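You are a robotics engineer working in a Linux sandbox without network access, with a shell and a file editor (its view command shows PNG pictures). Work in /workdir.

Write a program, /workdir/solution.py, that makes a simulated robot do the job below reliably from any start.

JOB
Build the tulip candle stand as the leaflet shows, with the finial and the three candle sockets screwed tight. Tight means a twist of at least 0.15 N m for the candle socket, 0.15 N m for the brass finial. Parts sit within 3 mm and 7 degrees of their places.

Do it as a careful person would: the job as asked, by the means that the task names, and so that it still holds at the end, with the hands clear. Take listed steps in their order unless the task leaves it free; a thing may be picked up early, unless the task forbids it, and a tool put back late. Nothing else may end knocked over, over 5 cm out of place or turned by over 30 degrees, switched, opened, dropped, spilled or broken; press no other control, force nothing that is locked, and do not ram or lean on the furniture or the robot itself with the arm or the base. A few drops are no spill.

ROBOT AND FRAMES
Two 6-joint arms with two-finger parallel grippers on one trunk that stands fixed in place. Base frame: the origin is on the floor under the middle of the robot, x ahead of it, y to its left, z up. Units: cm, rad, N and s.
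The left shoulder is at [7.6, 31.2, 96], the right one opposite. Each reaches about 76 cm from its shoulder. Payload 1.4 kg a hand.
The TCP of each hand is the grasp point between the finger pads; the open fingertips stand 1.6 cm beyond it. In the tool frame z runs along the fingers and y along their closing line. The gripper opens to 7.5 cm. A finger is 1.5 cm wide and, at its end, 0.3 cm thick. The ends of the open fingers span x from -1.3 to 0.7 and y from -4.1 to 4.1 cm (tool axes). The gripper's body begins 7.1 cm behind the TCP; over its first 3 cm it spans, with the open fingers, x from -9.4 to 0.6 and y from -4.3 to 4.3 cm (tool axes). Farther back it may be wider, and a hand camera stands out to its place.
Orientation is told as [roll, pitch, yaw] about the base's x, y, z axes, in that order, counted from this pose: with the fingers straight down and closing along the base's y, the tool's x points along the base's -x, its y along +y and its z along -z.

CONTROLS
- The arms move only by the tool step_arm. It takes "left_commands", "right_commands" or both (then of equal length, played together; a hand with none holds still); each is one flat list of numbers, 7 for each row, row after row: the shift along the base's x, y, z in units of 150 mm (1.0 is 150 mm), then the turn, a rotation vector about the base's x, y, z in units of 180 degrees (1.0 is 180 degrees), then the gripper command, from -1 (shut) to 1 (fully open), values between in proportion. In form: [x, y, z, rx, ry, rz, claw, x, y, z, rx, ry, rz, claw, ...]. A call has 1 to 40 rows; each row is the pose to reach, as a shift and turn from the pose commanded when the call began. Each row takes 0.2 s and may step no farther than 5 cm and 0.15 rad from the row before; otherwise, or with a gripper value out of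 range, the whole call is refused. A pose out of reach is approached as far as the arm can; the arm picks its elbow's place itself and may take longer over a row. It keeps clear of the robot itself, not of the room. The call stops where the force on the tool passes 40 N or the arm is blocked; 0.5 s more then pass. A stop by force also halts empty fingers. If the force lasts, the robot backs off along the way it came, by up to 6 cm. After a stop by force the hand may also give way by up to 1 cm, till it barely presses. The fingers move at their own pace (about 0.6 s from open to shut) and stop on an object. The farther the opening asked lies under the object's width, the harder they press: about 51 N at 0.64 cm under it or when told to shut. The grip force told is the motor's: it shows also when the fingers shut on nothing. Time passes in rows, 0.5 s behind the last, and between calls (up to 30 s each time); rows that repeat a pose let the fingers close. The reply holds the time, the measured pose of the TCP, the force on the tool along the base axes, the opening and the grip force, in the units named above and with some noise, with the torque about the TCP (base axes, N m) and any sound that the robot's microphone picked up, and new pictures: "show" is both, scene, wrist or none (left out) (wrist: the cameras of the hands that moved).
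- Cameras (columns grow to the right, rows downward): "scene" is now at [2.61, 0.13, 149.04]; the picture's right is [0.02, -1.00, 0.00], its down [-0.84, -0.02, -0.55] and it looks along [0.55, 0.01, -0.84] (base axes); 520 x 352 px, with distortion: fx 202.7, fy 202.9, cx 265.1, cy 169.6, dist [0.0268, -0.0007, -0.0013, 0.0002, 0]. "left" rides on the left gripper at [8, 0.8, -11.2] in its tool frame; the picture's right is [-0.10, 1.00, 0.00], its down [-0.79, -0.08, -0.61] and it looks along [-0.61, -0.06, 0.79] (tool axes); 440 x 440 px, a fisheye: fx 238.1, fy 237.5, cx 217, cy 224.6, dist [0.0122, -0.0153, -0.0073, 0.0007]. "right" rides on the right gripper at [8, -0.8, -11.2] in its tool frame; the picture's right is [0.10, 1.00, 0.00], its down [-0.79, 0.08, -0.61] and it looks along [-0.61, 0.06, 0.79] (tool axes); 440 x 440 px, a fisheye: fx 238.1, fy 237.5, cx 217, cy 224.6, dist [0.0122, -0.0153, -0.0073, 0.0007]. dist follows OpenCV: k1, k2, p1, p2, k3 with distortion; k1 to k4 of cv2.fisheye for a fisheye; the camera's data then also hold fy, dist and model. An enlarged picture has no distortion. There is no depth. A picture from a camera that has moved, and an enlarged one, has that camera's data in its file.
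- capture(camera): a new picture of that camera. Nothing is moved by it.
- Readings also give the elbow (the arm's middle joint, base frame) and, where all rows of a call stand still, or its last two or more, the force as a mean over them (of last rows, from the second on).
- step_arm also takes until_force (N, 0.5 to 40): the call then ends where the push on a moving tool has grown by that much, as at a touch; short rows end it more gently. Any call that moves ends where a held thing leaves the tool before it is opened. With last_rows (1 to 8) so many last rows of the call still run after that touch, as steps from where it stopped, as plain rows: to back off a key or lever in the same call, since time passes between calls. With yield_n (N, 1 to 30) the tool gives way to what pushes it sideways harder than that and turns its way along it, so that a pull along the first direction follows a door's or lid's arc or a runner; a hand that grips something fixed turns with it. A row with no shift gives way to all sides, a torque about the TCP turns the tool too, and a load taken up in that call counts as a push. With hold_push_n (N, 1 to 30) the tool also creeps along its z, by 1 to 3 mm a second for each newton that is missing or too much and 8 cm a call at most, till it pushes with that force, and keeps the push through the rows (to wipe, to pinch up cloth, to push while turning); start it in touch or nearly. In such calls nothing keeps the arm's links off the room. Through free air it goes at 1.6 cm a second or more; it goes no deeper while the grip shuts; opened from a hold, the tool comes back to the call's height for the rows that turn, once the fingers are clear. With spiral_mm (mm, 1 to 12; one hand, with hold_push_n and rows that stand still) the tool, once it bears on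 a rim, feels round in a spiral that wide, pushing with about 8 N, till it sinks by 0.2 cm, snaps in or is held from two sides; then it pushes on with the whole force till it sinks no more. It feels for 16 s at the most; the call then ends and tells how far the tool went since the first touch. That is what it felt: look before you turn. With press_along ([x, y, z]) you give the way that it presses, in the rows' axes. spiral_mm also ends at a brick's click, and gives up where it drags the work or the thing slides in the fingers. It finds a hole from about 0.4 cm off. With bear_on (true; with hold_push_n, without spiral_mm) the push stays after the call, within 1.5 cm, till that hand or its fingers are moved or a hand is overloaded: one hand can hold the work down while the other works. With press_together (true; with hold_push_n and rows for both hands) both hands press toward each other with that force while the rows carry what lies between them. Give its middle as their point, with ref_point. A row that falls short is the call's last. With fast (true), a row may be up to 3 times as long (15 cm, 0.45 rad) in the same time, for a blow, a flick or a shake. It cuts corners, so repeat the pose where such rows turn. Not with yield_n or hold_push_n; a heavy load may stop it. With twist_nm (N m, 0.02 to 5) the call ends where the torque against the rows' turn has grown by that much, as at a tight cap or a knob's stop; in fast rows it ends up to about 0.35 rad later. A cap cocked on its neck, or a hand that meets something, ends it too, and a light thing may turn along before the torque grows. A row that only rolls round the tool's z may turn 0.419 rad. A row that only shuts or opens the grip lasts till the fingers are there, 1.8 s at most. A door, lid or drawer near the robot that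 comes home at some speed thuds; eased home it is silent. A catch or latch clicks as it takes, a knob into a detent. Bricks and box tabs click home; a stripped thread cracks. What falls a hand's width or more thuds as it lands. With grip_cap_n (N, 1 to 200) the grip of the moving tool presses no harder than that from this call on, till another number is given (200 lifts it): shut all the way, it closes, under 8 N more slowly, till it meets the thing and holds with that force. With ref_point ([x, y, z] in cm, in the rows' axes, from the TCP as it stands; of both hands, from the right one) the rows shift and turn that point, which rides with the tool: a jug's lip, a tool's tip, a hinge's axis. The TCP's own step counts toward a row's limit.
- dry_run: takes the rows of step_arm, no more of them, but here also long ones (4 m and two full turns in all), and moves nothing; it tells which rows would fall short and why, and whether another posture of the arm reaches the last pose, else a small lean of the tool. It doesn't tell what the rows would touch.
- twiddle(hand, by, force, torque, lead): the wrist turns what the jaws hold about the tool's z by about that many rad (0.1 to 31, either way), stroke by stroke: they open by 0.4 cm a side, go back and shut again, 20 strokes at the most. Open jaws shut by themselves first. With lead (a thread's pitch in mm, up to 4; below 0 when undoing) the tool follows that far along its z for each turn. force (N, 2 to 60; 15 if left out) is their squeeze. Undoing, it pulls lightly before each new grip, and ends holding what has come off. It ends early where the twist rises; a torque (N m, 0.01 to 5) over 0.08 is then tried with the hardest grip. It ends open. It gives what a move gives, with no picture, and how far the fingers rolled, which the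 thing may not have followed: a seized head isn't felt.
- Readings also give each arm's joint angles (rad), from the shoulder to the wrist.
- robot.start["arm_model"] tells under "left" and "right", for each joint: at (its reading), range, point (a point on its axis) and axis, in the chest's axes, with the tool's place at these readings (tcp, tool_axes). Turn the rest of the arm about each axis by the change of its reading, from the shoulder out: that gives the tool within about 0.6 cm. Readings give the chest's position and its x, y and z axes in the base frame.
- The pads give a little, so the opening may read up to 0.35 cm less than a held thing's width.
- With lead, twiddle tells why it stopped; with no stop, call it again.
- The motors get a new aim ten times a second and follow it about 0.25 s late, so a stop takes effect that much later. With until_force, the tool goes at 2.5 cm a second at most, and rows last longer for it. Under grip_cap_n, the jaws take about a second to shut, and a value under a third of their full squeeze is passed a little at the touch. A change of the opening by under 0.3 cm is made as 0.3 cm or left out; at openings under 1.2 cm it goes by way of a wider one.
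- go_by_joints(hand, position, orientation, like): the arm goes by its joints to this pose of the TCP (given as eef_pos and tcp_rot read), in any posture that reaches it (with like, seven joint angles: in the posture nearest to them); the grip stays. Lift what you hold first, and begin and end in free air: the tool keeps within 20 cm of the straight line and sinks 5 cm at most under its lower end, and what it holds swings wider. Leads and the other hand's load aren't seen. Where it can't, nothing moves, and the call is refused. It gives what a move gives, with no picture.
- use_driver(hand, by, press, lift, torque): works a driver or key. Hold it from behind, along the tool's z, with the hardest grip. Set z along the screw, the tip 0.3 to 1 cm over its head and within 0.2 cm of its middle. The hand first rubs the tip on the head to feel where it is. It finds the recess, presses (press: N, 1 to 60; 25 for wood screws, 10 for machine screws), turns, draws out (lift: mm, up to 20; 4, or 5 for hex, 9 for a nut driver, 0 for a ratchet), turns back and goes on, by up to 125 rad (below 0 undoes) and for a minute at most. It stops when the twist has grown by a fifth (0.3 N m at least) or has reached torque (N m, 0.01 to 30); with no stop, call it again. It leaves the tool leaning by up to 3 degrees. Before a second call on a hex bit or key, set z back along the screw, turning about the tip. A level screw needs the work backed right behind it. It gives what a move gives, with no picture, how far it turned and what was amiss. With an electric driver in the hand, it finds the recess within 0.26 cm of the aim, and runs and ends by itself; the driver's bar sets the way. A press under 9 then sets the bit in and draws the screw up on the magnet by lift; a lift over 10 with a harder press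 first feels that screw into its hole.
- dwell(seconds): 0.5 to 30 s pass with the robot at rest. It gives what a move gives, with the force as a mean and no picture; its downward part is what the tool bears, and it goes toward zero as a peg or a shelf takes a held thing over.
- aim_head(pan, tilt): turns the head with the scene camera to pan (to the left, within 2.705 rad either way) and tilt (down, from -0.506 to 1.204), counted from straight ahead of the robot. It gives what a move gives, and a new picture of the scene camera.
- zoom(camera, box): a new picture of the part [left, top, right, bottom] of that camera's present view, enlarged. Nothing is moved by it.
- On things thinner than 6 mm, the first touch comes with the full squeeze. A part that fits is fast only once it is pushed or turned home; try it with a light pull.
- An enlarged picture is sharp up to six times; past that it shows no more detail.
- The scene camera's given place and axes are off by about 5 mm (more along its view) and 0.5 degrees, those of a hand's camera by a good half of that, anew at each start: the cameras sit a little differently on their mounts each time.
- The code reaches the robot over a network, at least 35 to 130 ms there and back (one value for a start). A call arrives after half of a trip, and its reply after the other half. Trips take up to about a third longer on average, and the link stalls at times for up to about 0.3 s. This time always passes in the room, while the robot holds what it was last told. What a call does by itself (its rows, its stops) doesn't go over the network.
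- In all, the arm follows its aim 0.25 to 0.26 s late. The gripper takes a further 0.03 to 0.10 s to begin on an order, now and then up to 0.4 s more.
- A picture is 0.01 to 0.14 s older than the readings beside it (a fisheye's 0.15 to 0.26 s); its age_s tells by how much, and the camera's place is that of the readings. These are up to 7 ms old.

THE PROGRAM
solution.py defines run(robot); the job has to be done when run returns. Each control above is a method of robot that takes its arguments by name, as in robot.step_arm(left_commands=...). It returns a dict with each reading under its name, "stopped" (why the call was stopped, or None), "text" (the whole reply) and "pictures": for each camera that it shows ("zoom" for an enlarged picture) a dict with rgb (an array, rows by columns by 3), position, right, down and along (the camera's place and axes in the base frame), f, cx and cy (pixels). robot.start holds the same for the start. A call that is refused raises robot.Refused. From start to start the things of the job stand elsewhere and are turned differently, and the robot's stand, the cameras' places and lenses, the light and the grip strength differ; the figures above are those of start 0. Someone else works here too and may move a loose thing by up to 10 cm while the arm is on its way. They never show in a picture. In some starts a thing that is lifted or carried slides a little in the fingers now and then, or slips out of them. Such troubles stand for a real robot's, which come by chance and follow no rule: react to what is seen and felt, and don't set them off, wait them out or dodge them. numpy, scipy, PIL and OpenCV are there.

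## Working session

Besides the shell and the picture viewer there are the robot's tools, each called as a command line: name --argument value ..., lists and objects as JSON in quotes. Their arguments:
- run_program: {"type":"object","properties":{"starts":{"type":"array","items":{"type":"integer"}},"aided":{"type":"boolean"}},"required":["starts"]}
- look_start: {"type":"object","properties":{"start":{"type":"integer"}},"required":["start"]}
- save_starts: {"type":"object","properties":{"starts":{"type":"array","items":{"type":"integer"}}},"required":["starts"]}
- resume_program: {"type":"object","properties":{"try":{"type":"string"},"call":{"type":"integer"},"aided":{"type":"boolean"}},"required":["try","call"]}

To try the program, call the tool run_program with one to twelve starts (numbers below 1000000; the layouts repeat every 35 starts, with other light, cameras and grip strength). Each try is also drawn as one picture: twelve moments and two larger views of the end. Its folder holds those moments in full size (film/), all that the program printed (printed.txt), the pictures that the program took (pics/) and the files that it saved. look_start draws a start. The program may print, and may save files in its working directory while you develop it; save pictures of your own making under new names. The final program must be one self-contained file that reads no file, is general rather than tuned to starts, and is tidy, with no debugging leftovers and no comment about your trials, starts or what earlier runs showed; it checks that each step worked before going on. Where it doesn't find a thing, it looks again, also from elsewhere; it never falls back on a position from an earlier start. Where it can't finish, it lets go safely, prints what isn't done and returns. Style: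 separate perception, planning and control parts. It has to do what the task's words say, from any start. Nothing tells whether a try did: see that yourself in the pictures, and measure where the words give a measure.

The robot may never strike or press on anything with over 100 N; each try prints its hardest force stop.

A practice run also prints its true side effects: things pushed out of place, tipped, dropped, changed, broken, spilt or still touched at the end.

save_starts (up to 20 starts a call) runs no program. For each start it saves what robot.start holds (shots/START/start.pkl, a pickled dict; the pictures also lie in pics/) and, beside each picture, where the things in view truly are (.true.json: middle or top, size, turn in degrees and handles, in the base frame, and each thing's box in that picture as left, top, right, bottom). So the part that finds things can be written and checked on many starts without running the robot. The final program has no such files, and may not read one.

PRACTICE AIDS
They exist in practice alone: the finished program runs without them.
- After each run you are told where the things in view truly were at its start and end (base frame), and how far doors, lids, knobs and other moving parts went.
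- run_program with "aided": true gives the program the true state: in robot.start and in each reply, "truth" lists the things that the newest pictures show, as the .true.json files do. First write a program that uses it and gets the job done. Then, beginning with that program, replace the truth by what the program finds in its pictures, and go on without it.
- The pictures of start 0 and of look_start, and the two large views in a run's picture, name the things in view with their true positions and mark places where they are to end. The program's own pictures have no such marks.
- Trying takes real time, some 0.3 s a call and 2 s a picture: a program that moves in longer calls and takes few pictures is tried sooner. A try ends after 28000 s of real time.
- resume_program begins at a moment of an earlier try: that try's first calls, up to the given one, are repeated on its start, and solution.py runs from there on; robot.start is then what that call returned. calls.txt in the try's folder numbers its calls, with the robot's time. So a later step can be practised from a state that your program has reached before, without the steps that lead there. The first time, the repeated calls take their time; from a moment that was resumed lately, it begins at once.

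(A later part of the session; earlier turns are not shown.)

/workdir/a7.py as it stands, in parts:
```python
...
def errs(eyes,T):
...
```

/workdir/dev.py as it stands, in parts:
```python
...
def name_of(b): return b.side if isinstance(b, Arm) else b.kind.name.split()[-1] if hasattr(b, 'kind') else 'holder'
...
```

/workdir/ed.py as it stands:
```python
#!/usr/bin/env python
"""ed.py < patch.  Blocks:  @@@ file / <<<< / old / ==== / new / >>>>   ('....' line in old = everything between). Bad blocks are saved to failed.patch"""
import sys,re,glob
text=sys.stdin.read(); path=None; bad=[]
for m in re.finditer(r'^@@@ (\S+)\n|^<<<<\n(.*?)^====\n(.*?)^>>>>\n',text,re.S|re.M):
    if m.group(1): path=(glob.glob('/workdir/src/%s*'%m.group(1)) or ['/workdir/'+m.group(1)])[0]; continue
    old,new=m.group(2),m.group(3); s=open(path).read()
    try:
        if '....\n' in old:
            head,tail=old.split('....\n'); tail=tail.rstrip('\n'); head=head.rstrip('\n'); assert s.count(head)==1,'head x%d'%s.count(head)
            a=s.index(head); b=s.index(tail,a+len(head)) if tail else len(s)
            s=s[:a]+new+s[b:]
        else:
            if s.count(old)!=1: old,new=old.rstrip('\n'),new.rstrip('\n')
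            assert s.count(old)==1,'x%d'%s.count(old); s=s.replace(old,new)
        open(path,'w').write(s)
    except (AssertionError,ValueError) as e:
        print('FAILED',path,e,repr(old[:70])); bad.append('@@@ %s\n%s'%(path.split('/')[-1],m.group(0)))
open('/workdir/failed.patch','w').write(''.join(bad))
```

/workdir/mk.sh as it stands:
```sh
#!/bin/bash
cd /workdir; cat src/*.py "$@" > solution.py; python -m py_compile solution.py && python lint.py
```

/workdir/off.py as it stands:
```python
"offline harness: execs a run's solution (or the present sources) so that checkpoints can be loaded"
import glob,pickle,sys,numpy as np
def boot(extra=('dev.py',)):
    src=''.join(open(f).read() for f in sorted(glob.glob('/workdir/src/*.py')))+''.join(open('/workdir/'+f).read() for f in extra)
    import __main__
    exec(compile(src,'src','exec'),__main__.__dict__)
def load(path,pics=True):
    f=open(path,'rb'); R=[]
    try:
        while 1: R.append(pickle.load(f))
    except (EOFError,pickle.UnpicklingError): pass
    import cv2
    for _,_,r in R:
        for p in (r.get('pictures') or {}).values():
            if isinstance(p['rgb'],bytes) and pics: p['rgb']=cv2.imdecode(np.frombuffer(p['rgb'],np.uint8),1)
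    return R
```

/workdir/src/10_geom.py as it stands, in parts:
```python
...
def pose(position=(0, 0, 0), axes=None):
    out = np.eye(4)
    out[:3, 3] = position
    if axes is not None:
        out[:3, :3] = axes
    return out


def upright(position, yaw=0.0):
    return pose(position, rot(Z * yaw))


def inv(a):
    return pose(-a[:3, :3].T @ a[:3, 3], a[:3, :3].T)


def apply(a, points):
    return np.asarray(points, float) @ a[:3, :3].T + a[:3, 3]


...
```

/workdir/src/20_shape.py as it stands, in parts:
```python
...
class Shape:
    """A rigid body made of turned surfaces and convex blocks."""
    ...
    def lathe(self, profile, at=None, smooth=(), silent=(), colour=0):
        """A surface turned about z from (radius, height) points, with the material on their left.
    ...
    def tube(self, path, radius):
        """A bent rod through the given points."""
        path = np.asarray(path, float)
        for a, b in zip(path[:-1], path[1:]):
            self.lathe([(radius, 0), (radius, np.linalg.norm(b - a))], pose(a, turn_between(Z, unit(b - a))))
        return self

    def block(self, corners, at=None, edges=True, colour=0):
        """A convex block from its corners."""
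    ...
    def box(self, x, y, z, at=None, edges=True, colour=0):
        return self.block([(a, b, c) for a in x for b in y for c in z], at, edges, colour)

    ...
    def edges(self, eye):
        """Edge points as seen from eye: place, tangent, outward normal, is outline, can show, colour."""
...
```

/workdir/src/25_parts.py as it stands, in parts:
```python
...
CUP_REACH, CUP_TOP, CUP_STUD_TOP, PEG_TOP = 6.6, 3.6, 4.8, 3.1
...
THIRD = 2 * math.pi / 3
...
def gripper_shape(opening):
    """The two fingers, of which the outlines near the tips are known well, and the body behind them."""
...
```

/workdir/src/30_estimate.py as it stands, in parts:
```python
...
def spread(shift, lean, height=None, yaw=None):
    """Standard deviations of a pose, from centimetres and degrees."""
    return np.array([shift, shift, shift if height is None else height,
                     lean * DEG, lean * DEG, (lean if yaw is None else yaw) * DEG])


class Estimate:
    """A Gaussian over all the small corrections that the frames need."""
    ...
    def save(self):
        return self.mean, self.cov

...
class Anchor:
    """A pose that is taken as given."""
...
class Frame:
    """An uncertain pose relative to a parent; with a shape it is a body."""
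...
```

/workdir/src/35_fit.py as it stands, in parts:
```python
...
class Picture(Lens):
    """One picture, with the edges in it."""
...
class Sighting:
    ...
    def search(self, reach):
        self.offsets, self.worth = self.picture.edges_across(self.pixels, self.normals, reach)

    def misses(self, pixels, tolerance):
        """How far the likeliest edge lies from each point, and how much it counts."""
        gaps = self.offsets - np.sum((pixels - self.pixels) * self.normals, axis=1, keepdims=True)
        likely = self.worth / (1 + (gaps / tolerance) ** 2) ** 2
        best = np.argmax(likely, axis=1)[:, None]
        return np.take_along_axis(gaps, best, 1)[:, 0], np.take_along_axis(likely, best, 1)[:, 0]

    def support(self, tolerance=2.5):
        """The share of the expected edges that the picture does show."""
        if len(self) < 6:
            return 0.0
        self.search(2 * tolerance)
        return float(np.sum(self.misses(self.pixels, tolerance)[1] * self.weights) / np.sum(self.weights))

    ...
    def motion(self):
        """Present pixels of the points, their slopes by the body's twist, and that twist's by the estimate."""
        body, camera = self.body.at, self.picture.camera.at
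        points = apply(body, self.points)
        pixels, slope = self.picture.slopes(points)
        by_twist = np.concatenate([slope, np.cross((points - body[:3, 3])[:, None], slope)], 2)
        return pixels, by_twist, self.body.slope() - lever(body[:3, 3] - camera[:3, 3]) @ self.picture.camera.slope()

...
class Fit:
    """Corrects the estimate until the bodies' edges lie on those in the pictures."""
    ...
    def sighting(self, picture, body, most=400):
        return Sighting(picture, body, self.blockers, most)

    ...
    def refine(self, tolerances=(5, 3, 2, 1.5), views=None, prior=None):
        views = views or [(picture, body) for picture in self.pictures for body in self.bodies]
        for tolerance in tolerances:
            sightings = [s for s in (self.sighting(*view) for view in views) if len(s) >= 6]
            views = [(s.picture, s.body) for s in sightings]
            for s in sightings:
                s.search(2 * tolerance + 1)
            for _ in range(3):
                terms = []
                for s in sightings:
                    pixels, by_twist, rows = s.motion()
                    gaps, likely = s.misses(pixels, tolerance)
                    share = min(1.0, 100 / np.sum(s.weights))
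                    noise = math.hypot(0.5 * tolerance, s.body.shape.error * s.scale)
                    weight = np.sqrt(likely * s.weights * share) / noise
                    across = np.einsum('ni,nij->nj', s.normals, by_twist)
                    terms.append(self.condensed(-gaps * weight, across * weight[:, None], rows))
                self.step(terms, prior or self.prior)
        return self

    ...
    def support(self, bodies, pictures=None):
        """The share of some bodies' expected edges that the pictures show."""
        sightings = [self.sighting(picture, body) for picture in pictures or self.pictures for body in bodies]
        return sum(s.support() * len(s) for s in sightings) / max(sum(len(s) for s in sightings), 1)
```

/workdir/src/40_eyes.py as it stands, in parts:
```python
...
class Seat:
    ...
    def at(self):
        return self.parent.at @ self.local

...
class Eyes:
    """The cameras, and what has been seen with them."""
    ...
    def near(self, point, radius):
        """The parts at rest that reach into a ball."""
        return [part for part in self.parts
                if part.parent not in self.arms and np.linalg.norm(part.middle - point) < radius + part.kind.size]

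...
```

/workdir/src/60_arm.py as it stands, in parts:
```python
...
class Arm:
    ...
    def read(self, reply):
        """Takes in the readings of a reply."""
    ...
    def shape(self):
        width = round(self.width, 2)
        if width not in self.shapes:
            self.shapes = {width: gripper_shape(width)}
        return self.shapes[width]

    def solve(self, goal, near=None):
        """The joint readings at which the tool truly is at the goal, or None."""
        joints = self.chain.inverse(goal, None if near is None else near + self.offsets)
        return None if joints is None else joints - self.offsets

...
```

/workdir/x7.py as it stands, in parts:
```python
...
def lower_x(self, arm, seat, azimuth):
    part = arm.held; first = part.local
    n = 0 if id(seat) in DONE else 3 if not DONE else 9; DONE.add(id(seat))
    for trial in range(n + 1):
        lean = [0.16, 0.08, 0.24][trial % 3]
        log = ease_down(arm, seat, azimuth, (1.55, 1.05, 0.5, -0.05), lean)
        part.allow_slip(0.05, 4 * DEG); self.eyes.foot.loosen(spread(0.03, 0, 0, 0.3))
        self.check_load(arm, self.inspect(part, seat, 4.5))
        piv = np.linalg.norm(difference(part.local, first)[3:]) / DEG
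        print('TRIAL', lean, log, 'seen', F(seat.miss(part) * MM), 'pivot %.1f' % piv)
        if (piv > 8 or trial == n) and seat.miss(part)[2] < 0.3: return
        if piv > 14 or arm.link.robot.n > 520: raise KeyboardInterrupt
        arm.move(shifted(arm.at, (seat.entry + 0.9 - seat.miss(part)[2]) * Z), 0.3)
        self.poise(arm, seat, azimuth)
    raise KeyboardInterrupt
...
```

View /workdir/v/a.png

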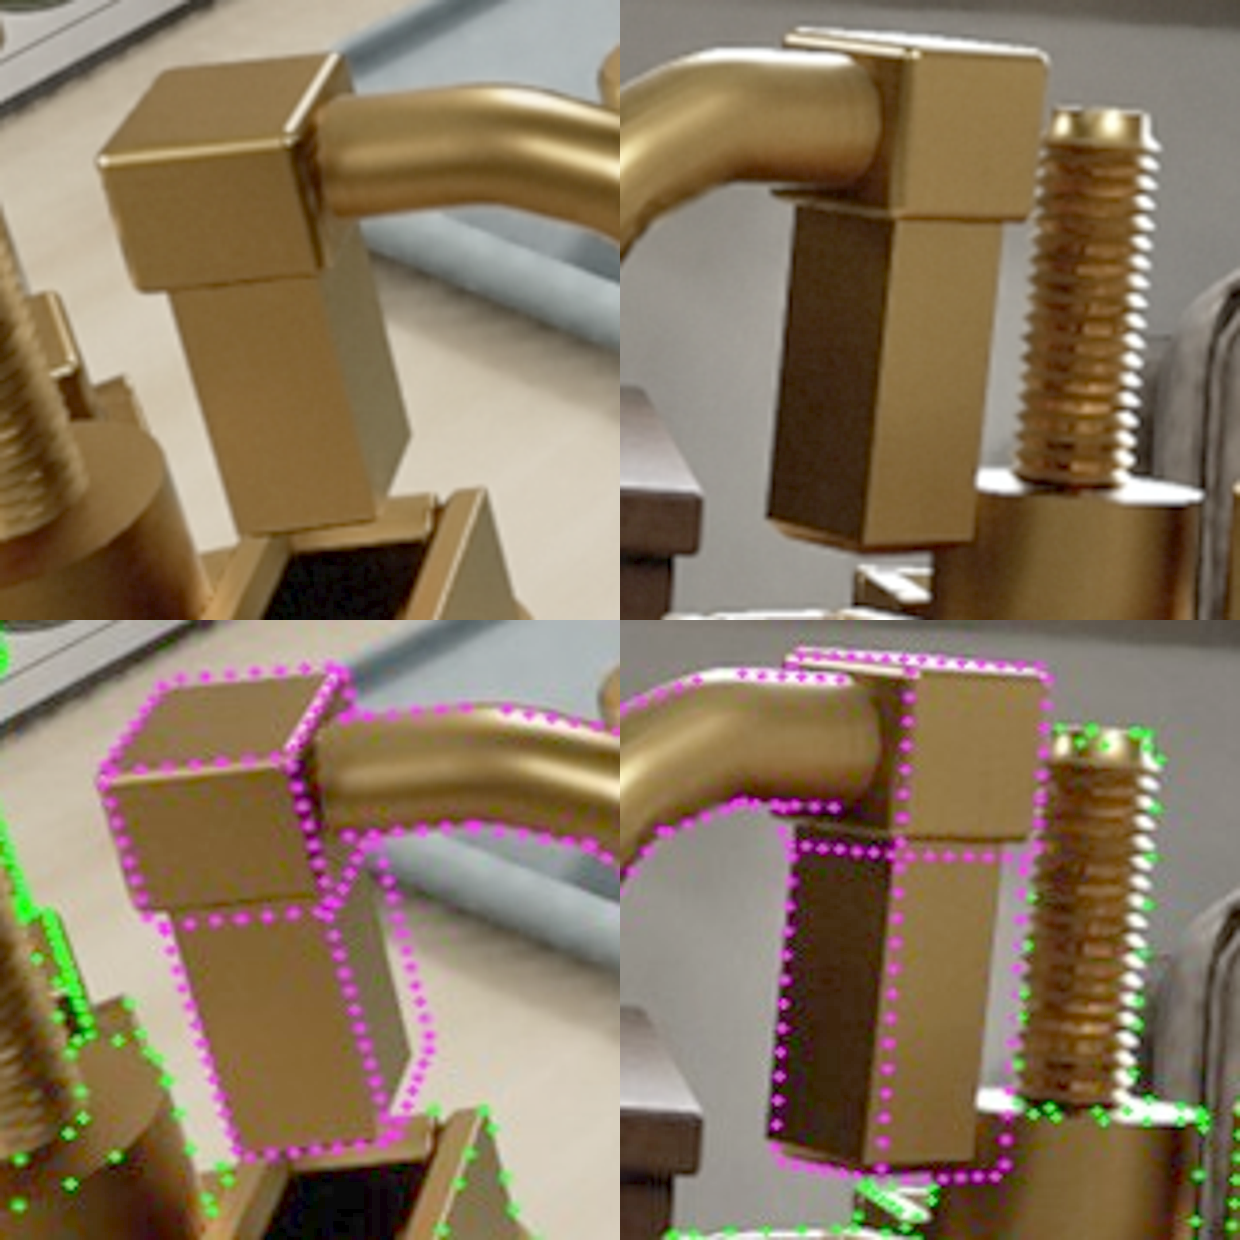

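```bash
cd /workdir; cat > x8.py <<'E'
DUMP=[]
_fit2 = Eyes.fit
def fit2(s, pictures, bodies):
    out=_fit2(s, pictures, bodies)
    if len(pictures)==2:
        DUMP.append(dict(pics=[(p.rgb,p.focal,p.centre,p.camera.at) for p in pictures],
            bodies=[(name_of(b), b.at, b.width if isinstance(b,Arm) else isinstance(b.parent,Arm)) for b in [*s.arms,*s.near(s.foot.at[:3,3]+12*Z,10),*[a.held for a in s.arms if a.held]]]))
        pickle.dump(DUMP,open('/workdir/v/dump_%s_%s.pkl'%(sys.argv[1],sys.argv[2]),'wb'))
    return out
Eyes.fit=fit2
E
rm -f v/dump_*; time (for s in 3 4 6 9 12 13 14 15; do for b in branch1 branch2 branch3; do echo "017_start$s $b"; done; done | xargs -P2 -L1 sh -c 'OMP_NUM_THREADS=1 python replay.py $0 $1 7 x8.py >/dev/null 2>&1'); ls v/dump_* | wc -l
```

```text
24
real	2m38.337s
user	4m59.450s
sys	0m9.198s
```

```bash
cd /workdir; cat > refit.py <<'E'
"joint refit of branch/foot shape parameters to dumped two-view pictures"
import off,glob,pickle,sys,json,numpy as np
off.boot(())
B=dict(peg=.42,pegz=0.0,cx0=.55,cx1=.55,cy=.55,c0=2.08,c1=3.1,r=.38,z0=2.585,x1=1.46,z1=2.585,x2=2.27,z2=2.31,x3=3.19,z3=1.25,x4=4.06,z4=.81,x5=5.45,z5=.79,x6=6.33,z6=1.27,x7=6.66,cr=.88,cb=2.59,ct=3.6,sr=.27,st=4.8)
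Fp=dict(pr=1.8,pw=.82,pv=.82,pt=12.5,post=.85,postz=13.4,stud=.37,studz=15.8,plate=2.9)
def bshape(p):
    g=type('g',(),p)
    s=Shape().box((-g.cx0,g.cx1),(-g.cy,g.cy),(g.c0,g.c1)).box((-g.peg,g.peg),(-g.peg,g.peg),(g.pegz,g.c0-.002))
    s.tube([(x,0,z) for x,z in ((g.cx1,g.z0),(g.x1,g.z1),(g.x2,g.z2),(g.x3,g.z3),(g.x4,g.z4),(g.x5,g.z5),(g.x6,g.z6),(g.x7,2.16))],g.r)
    return s.lathe([(0,2.39),(.48,2.39),(g.cr,g.cb),(g.cr,g.ct),(g.sr,g.ct),(g.sr,g.st-.08),(g.sr-.08,g.st),(0,g.st)],pose((6.6,0,0)))
def fshape(p):
    g=type('g',(),p)
    s=Shape().lathe([(0, 0), (6.8, 0), (6.8, 2.0), (6.2, 2.6), (3.6, 2.6), (3.0, 3.2), (1.1, 4.2), (0.9, 4.95), (1.75, 6.42),
        (0.79, 8.42), (1.39, 9.39), (g.plate, 10.18), (g.plate, 10.5), (g.post, 10.5), (g.post, g.postz),(g.stud, g.postz), (g.stud, g.studz - 0.08), (g.stud-.08, g.studz), (0, g.studz)])
    for k in range(3):
        at = upright((0, 0, 0), k * THIRD)
        s.box((g.pr - g.pw, g.pr + g.pw), (-g.pv, g.pv), (10.502, g.pt), at)
        s.block([(x, y, z) for y in (-0.38, 0.38) for x, z in ((2.3, 9.59), (2.3, 10.49), (6.98, 10.29), (6.98, 10.49))], at)
        s.box((5.94, 6.98), (-0.484, 0.484), (10.492, 10.88), at)
    return s
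D=[d for f in sorted(glob.glob('v/dump_*')) for d in pickle.load(open(f,'rb'))]
class View: pass
V=[]
for d in D:
    v=View(); v.est=Estimate(); root=Anchor(v.est); v.pics=[]
    for k,(rgb,f,c,at) in enumerate(d['pics']):
        v.pics.append(Picture(dict(rgb=rgb,f=f[0],fy=f[1],cx=c[0],cy=c[1]),Frame(root,at,spread(0.3*k,1.0*k))))
    v.bodies=[];v.block=[]
    for name,at,x in d['bodies']:
        if name in('left','right'): v.block.append(Anchor(v.est,at,gripper_shape(x)))
        elif name in('branch','foot'):
            b=Frame(root,at,spread(0.15,2)); b.name=name; b.held=x; v.bodies.append(b)
    v.prior=v.est.save(); V.append(v)
print(len(V))
def basis(make,P):
    "for each parameter, function giving signed normal displacement of sighted points"
    return {k:make({**P,k:P[k]+0.004}) for k in P}
from scipy.spatial import cKDTree
for it in range(7):
    shapes={'branch':bshape(B),'foot':fshape(Fp)}; alts={'branch':basis(bshape,B),'foot':basis(fshape,Fp)}
    names=[('branch',k) for k in B]+[('foot',k) for k in Fp]; H=np.zeros((len(names),)*2); g=np.zeros(len(names)); sup=[]
    tol=(3,3,2.5,2,2,1.5,1.5)[it]
    for v in V:
        for b in v.bodies: b.shape=shapes[b.name]
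        fit=Fit(v.est,v.pics,v.bodies,v.block+v.bodies); fit.prior=v.prior; fit.refine((5,3,tol) if it<2 else (tol,))
        rows=[];errs=[]
        for pic in v.pics:
            for b in v.bodies:
                s=fit.sighting(pic,b,500)
                if len(s)<6: continue
                s.search(2*tol+1); px,bt,rw=s.motion(); gaps,lik=s.misses(px,tol); w=np.sqrt(lik*s.weights)/math.hypot(.5*tol,.02*s.scale)
                eye=apply(inv(b.at),pic.camera.at[:3,3]); P0=b.shape.edges(eye)[0]; idx=cKDTree(P0).query(s.points)[1]
                J=np.zeros((len(s),len(names)))
                for j,(nm,k) in enumerate(names):
                    if nm!=b.name: continue
                    P1=alts[nm][k].edges(eye)[0]
                    if len(P1)!=len(P0) or np.abs(P1-P0).max()>.05: 
                        i1=cKDTree(P1).query(s.points); mv=np.where(i1[0][:,None]<.02,P1[i1[1]]-s.points,0)
                    else: mv=P1[idx]-P0[idx]
                    J[:,j]=np.einsum('ni,nij,nj->n',s.normals,bt[:,:,:3],mv@b.at[:3,:3].T)/0.004
                rows.append(np.c_[J,np.einsum('ni,nij->nj',s.normals,bt)@rw]*w[:,None]); errs.append(gaps*w)
                if b.held: sup.append(s.support())
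        A=np.vstack(rows);e=np.concatenate(errs);n=len(names);I=A.T@A;r=A.T@e
        I[n:,n:]+=np.diag(1/np.maximum(np.diag(v.prior[1]),1e-12))
        S=np.linalg.solve(I[n:,n:],np.c_[I[n:,:n],r[n:]]); H+=I[:n,:n]-I[:n,n:]@S[:,:n]; g+=r[:n]-I[:n,n:]@S[:,n]
    H+=np.eye(len(names))/0.02**2
    for k in ('pegz','pt'):
        j=[x[1] for x in names].index(k); H[j,j]+=1e8*(k=='pegz')
    step=np.linalg.solve(H,g)*1.3
    for (nm,k),x in zip(names,step): (B if nm=='branch' else Fp)[k]+=x
    print(it,'sup %.3f'%np.mean(sup),{k:round(float(x),3) for k,x in {**B,**Fp}.items()},flush=True)
E
time python refit.py
```

```text
48
0 sup 0.577 {'peg': 0.451, 'pegz': 0.0, 'cx0': 0.578, 'cx1': 0.543, 'cy': 0.561, 'c0': 2.064, 'c1': 3.072, 'r': 0.384, 'z0': 2.564, 'x1': 1.496, 'z1': 2.579, 'x2': 2.303, 'z2': 2.27, 'x3': 3.166, 'z3': 1.264, 'x4': 4.064, 'z4': 0.804, 'x5': 5.483, 'z5': 0.802, 'x6': 6.34, 'z6': 1.261, 'x7': 6.667, 'cr': 0.89, 'cb': 2.618, 'ct': 3.627, 'sr': 0.272, 'st': 4.826, 'pr': 1.805, 'pw': 0.816, 'pv': 0.824, 'pt': 12.493, 'post': 0.845, 'postz': 13.405, 'stud': 0.367, 'studz': 15.813, 'plate': 2.892}
1 sup 0.628 {'peg': 0.449, 'pegz': 0.0, 'cx0': 0.585, 'cx1': 0.545, 'cy': 0.566, 'c0': 2.065, 'c1': 3.063, 'r': 0.385, 'z0': 2.565, 'x1': 1.529, 'z1': 2.579, 'x2': 2.335, 'z2': 2.244, 'x3': 3.159, 'z3': 1.266, 'x4': 4.043, 'z4': 0.809, 'x5': 5.495, 'z5': 0.81, 'x6': 6.335, 'z6': 1.262, 'x7': 6.671, 'cr': 0.891, 'cb': 2.629, 'ct': 3.638, 'sr': 0.272, 'st': 4.837, 'pr': 1.804, 'pw': 0.817, 'pv': 0.825, 'pt': 12.487, 'post': 0.844, 'postz': 13.405, 'stud': 0.366, 'studz': 15.815, 'plate': 2.895}
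2 sup 0.631 {'peg': 0.449, 'pegz': 0.0, 'cx0': 0.584, 'cx1': 0.547, 'cy': 0.568, 'c0': 2.067, 'c1': 3.062, 'r': 0.386, 'z0': 2.567, 'x1': 1.55, 'z1': 2.577, 'x2': 2.352, 'z2': 2.229, 'x3': 3.155, 'z3': 1.271, 'x4': 4.036, 'z4': 0.81, 'x5': 5.504, 'z5': 0.811, 'x6': 6.336, 'z6': 1.261, 'x7': 6.673, 'cr': 0.892, 'cb': 2.63, 'ct': 3.637, 'sr': 0.273, 'st': 4.837, 'pr': 1.804, 'pw': 0.817, 'pv': 0.825, 'pt': 12.485, 'post': 0.844, 'postz': 13.405, 'stud': 0.365, 'studz': 15.816, 'plate': 2.895}
3 sup 0.632 {'peg': 0.45, 'pegz': 0.0, 'cx0': 0.583, 'cx1': 0.549, 'cy': 0.569, 'c0': 2.07, 'c1': 3.062, 'r': 0.386, 'z0': 2.568, 'x1': 1.562, 'z1': 2.574, 'x2': 2.362, 'z2': 2.22, 'x3': 3.151, 'z3': 1.272, 'x4': 4.033, 'z4': 0.807, 'x5': 5.508, 'z5': 0.808, 'x6': 6.336, 'z6': 1.258, 'x7': 6.676, 'cr': 0.891, 'cb': 2.627, 'ct': 3.633, 'sr': 0.274, 'st': 4.833, 'pr': 1.804, 'pw': 0.817, 'pv': 0.825, 'pt': 12.484, 'post': 0.844, 'postz': 13.404, 'stud': 0.365, 'studz': 15.815, 'plate': 2.895}
4 sup 0.633 {'peg': 0.45, 'pegz': 0.0, 'cx0': 0.583, 'cx1': 0.55, 'cy': 0.569, 'c0': 2.072, 'c1': 3.061, 'r': 0.386, 'z0': 2.569, 'x1': 1.567, 'z1': 2.572, 'x2': 2.368, 'z2': 2.215, 'x3': 3.148, 'z3': 1.272, 'x4': 4.031, 'z4': 0.804, 'x5': 5.511, 'z5': 0.806, 'x6': 6.336, 'z6': 1.257, 'x7': 6.678, 'cr': 0.893, 'cb': 2.624, 'ct': 3.63, 'sr': 0.275, 'st': 4.83, 'pr': 1.804, 'pw': 0.817, 'pv': 0.825, 'pt': 12.483, 'post': 0.844, 'postz': 13.404, 'stud': 0.365, 'studz': 15.815, 'plate': 2.895}
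5 sup 0.633 {'peg': 0.45, 'pegz': 0.0, 'cx0': 0.582, 'cx1': 0.551, 'cy': 0.569, 'c0': 2.074, 'c1': 3.061, 'r': 0.386, 'z0': 2.569, 'x1': 1.573, 'z1': 2.57, 'x2': 2.372, 'z2': 2.211, 'x3': 3.146, 'z3': 1.273, 'x4': 4.029, 'z4': 0.801, 'x5': 5.512, 'z5': 0.802, 'x6': 6.335, 'z6': 1.254, 'x7': 6.68, 'cr': 0.892, 'cb': 2.619, 'ct': 3.624, 'sr': 0.275, 'st': 4.824, 'pr': 1.804, 'pw': 0.817, 'pv': 0.825, 'pt': 12.482, 'post': 0.844, 'postz': 13.404, 'stud': 0.366, 'studz': 15.813, 'plate': 2.895}
6 sup 0.633 {'peg': 0.45, 'pegz': 0.0, 'cx0': 0.581, 'cx1': 0.552, 'cy': 0.569, 'c0': 2.074, 'c1': 3.061, 'r': 0.386, 'z0': 2.569, 'x1': 1.576, 'z1': 2.569, 'x2': 2.374, 'z2': 2.208, 'x3': 3.143, 'z3': 1.273, 'x4': 4.027, 'z4': 0.798, 'x5': 5.513, 'z5': 0.799, 'x6': 6.335, 'z6': 1.25, 'x7': 6.681, 'cr': 0.892, 'cb': 2.615, 'ct': 3.62, 'sr': 0.276, 'st': 4.82, 'pr': 1.804, 'pw': 0.817, 'pv': 0.825, 'pt': 12.482, 'post': 0.844, 'postz': 13.404, 'stud': 0.366, 'studz': 15.813, 'plate': 2.895}
real	1m15.170s
user	1m35.659s
sys	0m0.634s
```

```bash
cd /workdir; ./ed.py <<'E'
@@@ 25
<<<<
    shape = Shape().box((-0.55, 0.55), (-0.55, 0.55), (1.95, PEG_TOP))
....
    return shape.lathe([(0, 2.39)
====
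    shape = Shape().box((-0.57, 0.56), (-0.57, 0.57), (2.07, PEG_TOP)).box((-0.45, 0.45), (-0.45, 0.45), (0, 2.068))
    shape.tube([(x, 0, z) for x, z in ((0.56, 2.57), (1.58, 2.57), (2.37, 2.21), (3.14, 1.27), (4.03, 0.8),
                                       (5.51, 0.8), (6.33, 1.25), (6.68, 2.16))], 0.385)
>>>>
<<<<
(0.48, 2.39), (0.88, 2.59), (0.88, CUP_TOP), (0.27, CUP_TOP),
====
(0.48, 2.39), (0.89, 2.6), (0.89, CUP_TOP), (0.27, CUP_TOP),
>>>>
<<<<
6.6, 3.6, 4.8, 3.1
====
6.6, 3.6, 4.8, 3.06
>>>>
E
grep -n -A8 "^def branch_shape" src/25_parts.py
python - <<'E'
s=open('x7.py').read()
s=s.replace("[0.16, 0.08, 0.24]","[0.08, 0.0, 0.16]").replace("3 if not DONE else 9","0 if not DONE else 8")
s=s.replace("if (piv > 8 or trial == n) and","if (piv > 8 or trial >= n) and").replace("for trial in range(n + 1):","for trial in range(n + 4):")
open('x7.py','w').write(s)
E
./mk.sh dev.py x7.py >/dev/null
```

```text
28:def branch_shape():
29-    shape = Shape().box((-0.57, 0.56), (-0.57, 0.57), (2.07, PEG_TOP)).box((-0.45, 0.45), (-0.45, 0.45), (0, 2.068))
30-    shape.tube([(x, 0, z) for x, z in ((0.56, 2.57), (1.58, 2.57), (2.37, 2.21), (3.14, 1.27), (4.03, 0.8),
31-                                       (5.51, 0.8), (6.33, 1.25), (6.68, 2.16))], 0.385)
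32-    return shape.lathe([(0, 2.39), (0.48, 2.39), (0.89, 2.6), (0.89, CUP_TOP), (0.27, CUP_TOP),
33-                        (0.27, CUP_STUD_TOP - 0.08), (0.19, CUP_STUD_TOP), (0, CUP_STUD_TOP)], pose((CUP_REACH, 0, 0)))
34-
35-
36-def candle_shape():
```

run_program --starts '[5,10,14,15]' --aided true

```text
start 5: the program ran to its end; ended at 581 s after 305 calls; force stops 0; side effects: laleh arm2 is still touched; picture: runs/020_start5/film.png
truly, at the start (base frame, cm): candle stand foot middle [48.7, 2.6, 81.9], turned -69.0 degrees; wax pan middle [36.7, -24.8, 75.1], turned -93.0 degrees; short candle middle [38.3, 28.2, 77.7], turned -81.0 degrees; red tulip glass middle [36.3, -34.0, 79.1], turned -93.0 degrees; brass branch middle [53.9, 39.8, 77.0], turned -81.0 degrees; brass branch middle [45.4, 38.5, 77.0], turned -81.0 degrees; wax pan middle [45.3, -25.2, 75.1], turned -93.0 degrees; short candle middle [46.8, 29.5, 77.7], turned -81.0 degrees; red tulip glass middle [53.5, -34.9, 79.1], turned -93.0 degrees; red tulip glass middle [44.9, -34.5, 79.1], turned -93.0 degrees; wax pan middle [53.9, -25.6, 75.1], turned -93.0 degrees; short candle middle [55.3, 30.8, 77.7], turned -81.0 degrees; brass branch middle [36.9, 37.2, 77.0], turned -81.0 degrees; locking disc middle [50.8, 23.5, 75.1], turned -81.0 degrees; candle socket middle [37.1, -17.1, 75.9], turned -93.0 degrees; candle socket middle [45.7, -17.5, 75.9], turned -93.0 degrees
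truly, at the end (base frame, cm): candle stand foot middle [37.3, -2.4, 81.9], turned -110.0 degrees; wax pan middle [36.7, -24.8, 75.1], turned -93.0 degrees; short candle middle [38.3, 28.2, 77.7], turned -81.0 degrees; red tulip glass middle [36.3, -34.0, 79.1], turned -93.0 degrees; brass branch middle [36.5, 2.8, 88.4], turned 102.0 degrees; brass branch middle [33.2, -5.7, 86.9], turned -140.0 degrees; wax pan middle [45.3, -25.2, 75.1], turned -93.0 degrees; short candle middle [46.8, 29.5, 77.7], turned -81.0 degrees; red tulip glass middle [53.5, -34.9, 79.1], turned -93.0 degrees; red tulip glass middle [44.9, -34.5, 79.1], turned -93.0 degrees; wax pan middle [53.9, -25.6, 75.1], turned -93.0 degrees; short candle middle [55.3, 30.8, 77.7], turned -81.0 degrees; brass branch middle [42.1, -4.2, 86.9], turned -21.0 degrees; locking disc middle [50.8, 23.5, 75.1], turned -81.0 degrees; candle socket middle [37.1, -17.1, 75.9], turned -93.0 degrees; candle socket middle [45.7, -17.5, 75.9], turned -93.0 degrees
    hands.lower(arm, seat, azimuth)
    ~~~~~~~~~~~^^^^^^^^^^^^^^^^^^^^
  File "solution.py", line 2449, in lower_x
    if piv > 14 or arm.link.robot.n > 520: raise KeyboardInterrupt
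                                           ^^^^^^^^^^^^^^^^^^^^^^^
KeyboardInterrupt

start 10: the program ran to its end; ended at 749 s after 399 calls; force stops 0; side effects: none; picture: runs/020_start10/film.png
truly, at the start (base frame, cm): candle stand foot middle [55.7, 9.7, 81.9], turned -66.0 degrees; wax pan middle [40.6, -22.9, 75.1], turned -90.0 degrees; short candle middle [41.8, 36.5, 77.7], turned -90.0 degrees; red tulip glass middle [40.5, -32.2, 79.1], turned -90.0 degrees; brass branch middle [59.0, 45.5, 77.0], turned -90.0 degrees; brass branch middle [50.4, 45.5, 77.0], turned -90.0 degrees; wax pan middle [49.2, -22.9, 75.1], turned -90.0 degrees; short candle middle [50.4, 36.4, 77.7], turned -90.0 degrees; red tulip glass middle [57.7, -32.3, 79.1], turned -90.0 degrees; red tulip glass middle [49.1, -32.2, 79.1], turned -90.0 degrees; wax pan middle [57.8, -23.0, 75.1], turned -90.0 degrees; short candle middle [59.0, 36.4, 77.7], turned -90.0 degrees; brass branch middle [41.8, 45.5, 77.0], turned -90.0 degrees; locking disc middle [53.3, 29.9, 75.1], turned -90.0 degrees; candle socket middle [40.7, -15.2, 75.9], turned -90.0 degrees; candle socket middle [49.3, -15.2, 75.9], turned -90.0 degrees
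truly, at the end (base frame, cm): candle stand foot middle [43.7, 1.0, 81.9], turned -105.0 degrees; wax pan middle [40.6, -22.9, 75.1], turned -90.0 degrees; short candle middle [41.8, 36.5, 77.7], turned -90.0 degrees; red tulip glass middle [40.5, -32.2, 79.1], turned -90.0 degrees; brass branch middle [42.3, 6.1, 86.9], turned 105.0 degrees; brass branch middle [39.9, -2.7, 86.9], turned -135.0 degrees; wax pan middle [49.2, -22.9, 75.1], turned -90.0 degrees; short candle middle [50.4, 36.4, 77.7], turned -90.0 degrees; red tulip glass middle [57.7, -32.3, 79.1], turned -90.0 degrees; red tulip glass middle [49.1, -32.2, 79.1], turned -90.0 degrees; wax pan middle [57.8, -23.0, 75.1], turned -90.0 degrees; short candle middle [59.0, 36.4, 77.7], turned -90.0 degrees; brass branch middle [48.7, -0.3, 86.9], turned -15.0 degrees; locking disc middle [53.3, 29.9, 75.1], turned -90.0 degrees; candle socket middle [40.7, -15.2, 75.9], turned -90.0 degrees; candle socket middle [49.3, -15.2, 75.9], turned -90.0 degrees
place_foot Trouble: stopped in row 19 (right hand): the arm was blocked; the commanded pose is now the measured
disc1 Giving up: dev stop
Not done: 1 x locking disc, 1 x finial, 3 x wax pan, 3 x candle socket, 3 x candle, 3 x glass
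clock 748.5

start 14: the program ran to its end; ended at 688 s after 357 calls; force stops 0; side effects: laleh arm2 is still touched; picture: runs/020_start14/film.png
truly, at the start (base frame, cm): candle stand foot middle [53.7, 1.0, 81.9], turned -78.0 degrees; wax pan middle [36.7, -29.6, 75.1], turned -92.0 degrees; short candle middle [38.3, 26.4, 77.7], turned -86.0 degrees; red tulip glass middle [36.4, -38.9, 79.1], turned -92.0 degrees; brass branch middle [54.9, 36.6, 77.0], turned -86.0 degrees; brass branch middle [46.3, 36.0, 77.0], turned -86.0 degrees; wax pan middle [45.3, -29.9, 75.1], turned -92.0 degrees; short candle middle [46.9, 27.0, 77.7], turned -86.0 degrees; red tulip glass middle [53.6, -39.4, 79.1], turned -92.0 degrees; red tulip glass middle [45.0, -39.2, 79.1], turned -92.0 degrees; wax pan middle [53.9, -30.1, 75.1], turned -92.0 degrees; short candle middle [55.5, 27.5, 77.7], turned -86.0 degrees; brass branch middle [37.8, 35.5, 77.0], turned -86.0 degrees; locking disc middle [50.3, 20.7, 75.1], turned -86.0 degrees; candle socket middle [36.9, -21.9, 75.9], turned -92.0 degrees; candle socket middle [45.5, -22.2, 75.9], turned -92.0 degrees
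truly, at the end (base frame, cm): candle stand foot middle [39.3, -3.6, 81.9], turned -114.0 degrees; wax pan middle [36.7, -29.6, 75.1], turned -92.0 degrees; short candle middle [38.3, 26.4, 77.7], turned -86.0 degrees; red tulip glass middle [36.4, -38.9, 79.1], turned -92.0 degrees; brass branch middle [38.8, 1.8, 88.4], turned 98.0 degrees; brass branch middle [34.9, -6.7, 86.9], turned -144.0 degrees; wax pan middle [45.3, -29.9, 75.1], turned -92.0 degrees; short candle middle [46.9, 27.0, 77.7], turned -86.0 degrees; red tulip glass middle [53.6, -39.4, 79.1], turned -92.0 degrees; red tulip glass middle [45.0, -39.2, 79.1], turned -92.0 degrees; wax pan middle [53.9, -30.1, 75.1], turned -92.0 degrees; short candle middle [55.5, 27.5, 77.7], turned -86.0 degrees; brass branch middle [43.9, -5.6, 86.9], turned -24.0 degrees; locking disc middle [50.3, 20.7, 75.1], turned -86.0 degrees; candle socket middle [36.9, -21.9, 75.9], turned -92.0 degrees; candle socket middle [45.5, -22.2, 75.9], turned -92.0 degrees
    hands.lower(arm, seat, azimuth)
    ~~~~~~~~~~~^^^^^^^^^^^^^^^^^^^^
  File "solution.py", line 2449, in lower_x
    if piv > 14 or arm.link.robot.n > 520: raise KeyboardInterrupt
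                                           ^^^^^^^^^^^^^^^^^^^^^^^
KeyboardInterrupt

start 15: the program ran to its end; ended at 594 s after 293 calls; force stops 0; side effects: laleh arm2 is still touched; picture: runs/020_start15/film.png
truly, at the start (base frame, cm): candle stand foot middle [53.3, 3.2, 81.9], turned -61.0 degrees; wax pan middle [37.3, -21.1, 75.1], turned -89.0 degrees; short candle middle [37.5, 31.9, 77.7], turned -87.0 degrees; red tulip glass middle [37.4, -30.4, 79.1], turned -89.0 degrees; brass branch middle [54.2, 41.8, 77.0], turned -87.0 degrees; brass branch middle [45.6, 41.3, 77.0], turned -87.0 degrees; wax pan middle [45.9, -21.0, 75.1], turned -89.0 degrees; short candle middle [46.0, 32.3, 77.7], turned -87.0 degrees; red tulip glass middle [54.6, -30.2, 79.1], turned -89.0 degrees; red tulip glass middle [46.0, -30.3, 79.1], turned -89.0 degrees; wax pan middle [54.5, -20.9, 75.1], turned -89.0 degrees; short candle middle [54.6, 32.7, 77.7], turned -87.0 degrees; brass branch middle [37.0, 40.9, 77.0], turned -87.0 degrees; locking disc middle [49.4, 25.9, 75.1], turned -87.0 degrees; candle socket middle [37.2, -13.4, 75.9], turned -89.0 degrees; candle socket middle [45.8, -13.3, 75.9], turned -89.0 degrees
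truly, at the end (base frame, cm): candle stand foot middle [41.0, 0.9, 81.9], turned -117.0 degrees; wax pan middle [37.3, -21.1, 75.1], turned -89.0 degrees; short candle middle [37.5, 31.9, 77.7], turned -87.0 degrees; red tulip glass middle [37.4, -30.4, 79.1], turned -89.0 degrees; brass branch middle [40.6, 6.4, 87.8], turned 93.0 degrees; brass branch middle [36.5, -2.0, 86.9], turned -147.0 degrees; wax pan middle [45.9, -21.0, 75.1], turned -89.0 degrees; short candle middle [46.0, 32.3, 77.7], turned -87.0 degrees; red tulip glass middle [54.6, -30.2, 79.1], turned -89.0 degrees; red tulip glass middle [46.0, -30.3, 79.1], turned -89.0 degrees; wax pan middle [54.5, -20.9, 75.1], turned -89.0 degrees; short candle middle [54.6, 32.7, 77.7], turned -87.0 degrees; brass branch middle [45.6, -1.5, 86.9], turned -27.0 degrees; locking disc middle [49.4, 25.9, 75.1], turned -87.0 degrees; candle socket middle [37.2, -13.4, 75.9], turned -89.0 degrees; candle socket middle [45.8, -13.3, 75.9], turned -89.0 degrees
    hands.lower(arm, seat, azimuth)
    ~~~~~~~~~~~^^^^^^^^^^^^^^^^^^^^
  File "solution.py", line 2449, in lower_x
    if piv > 14 or arm.link.robot.n > 520: raise KeyboardInterrupt
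                                           ^^^^^^^^^^^^^^^^^^^^^^^
KeyboardInterrupt
```

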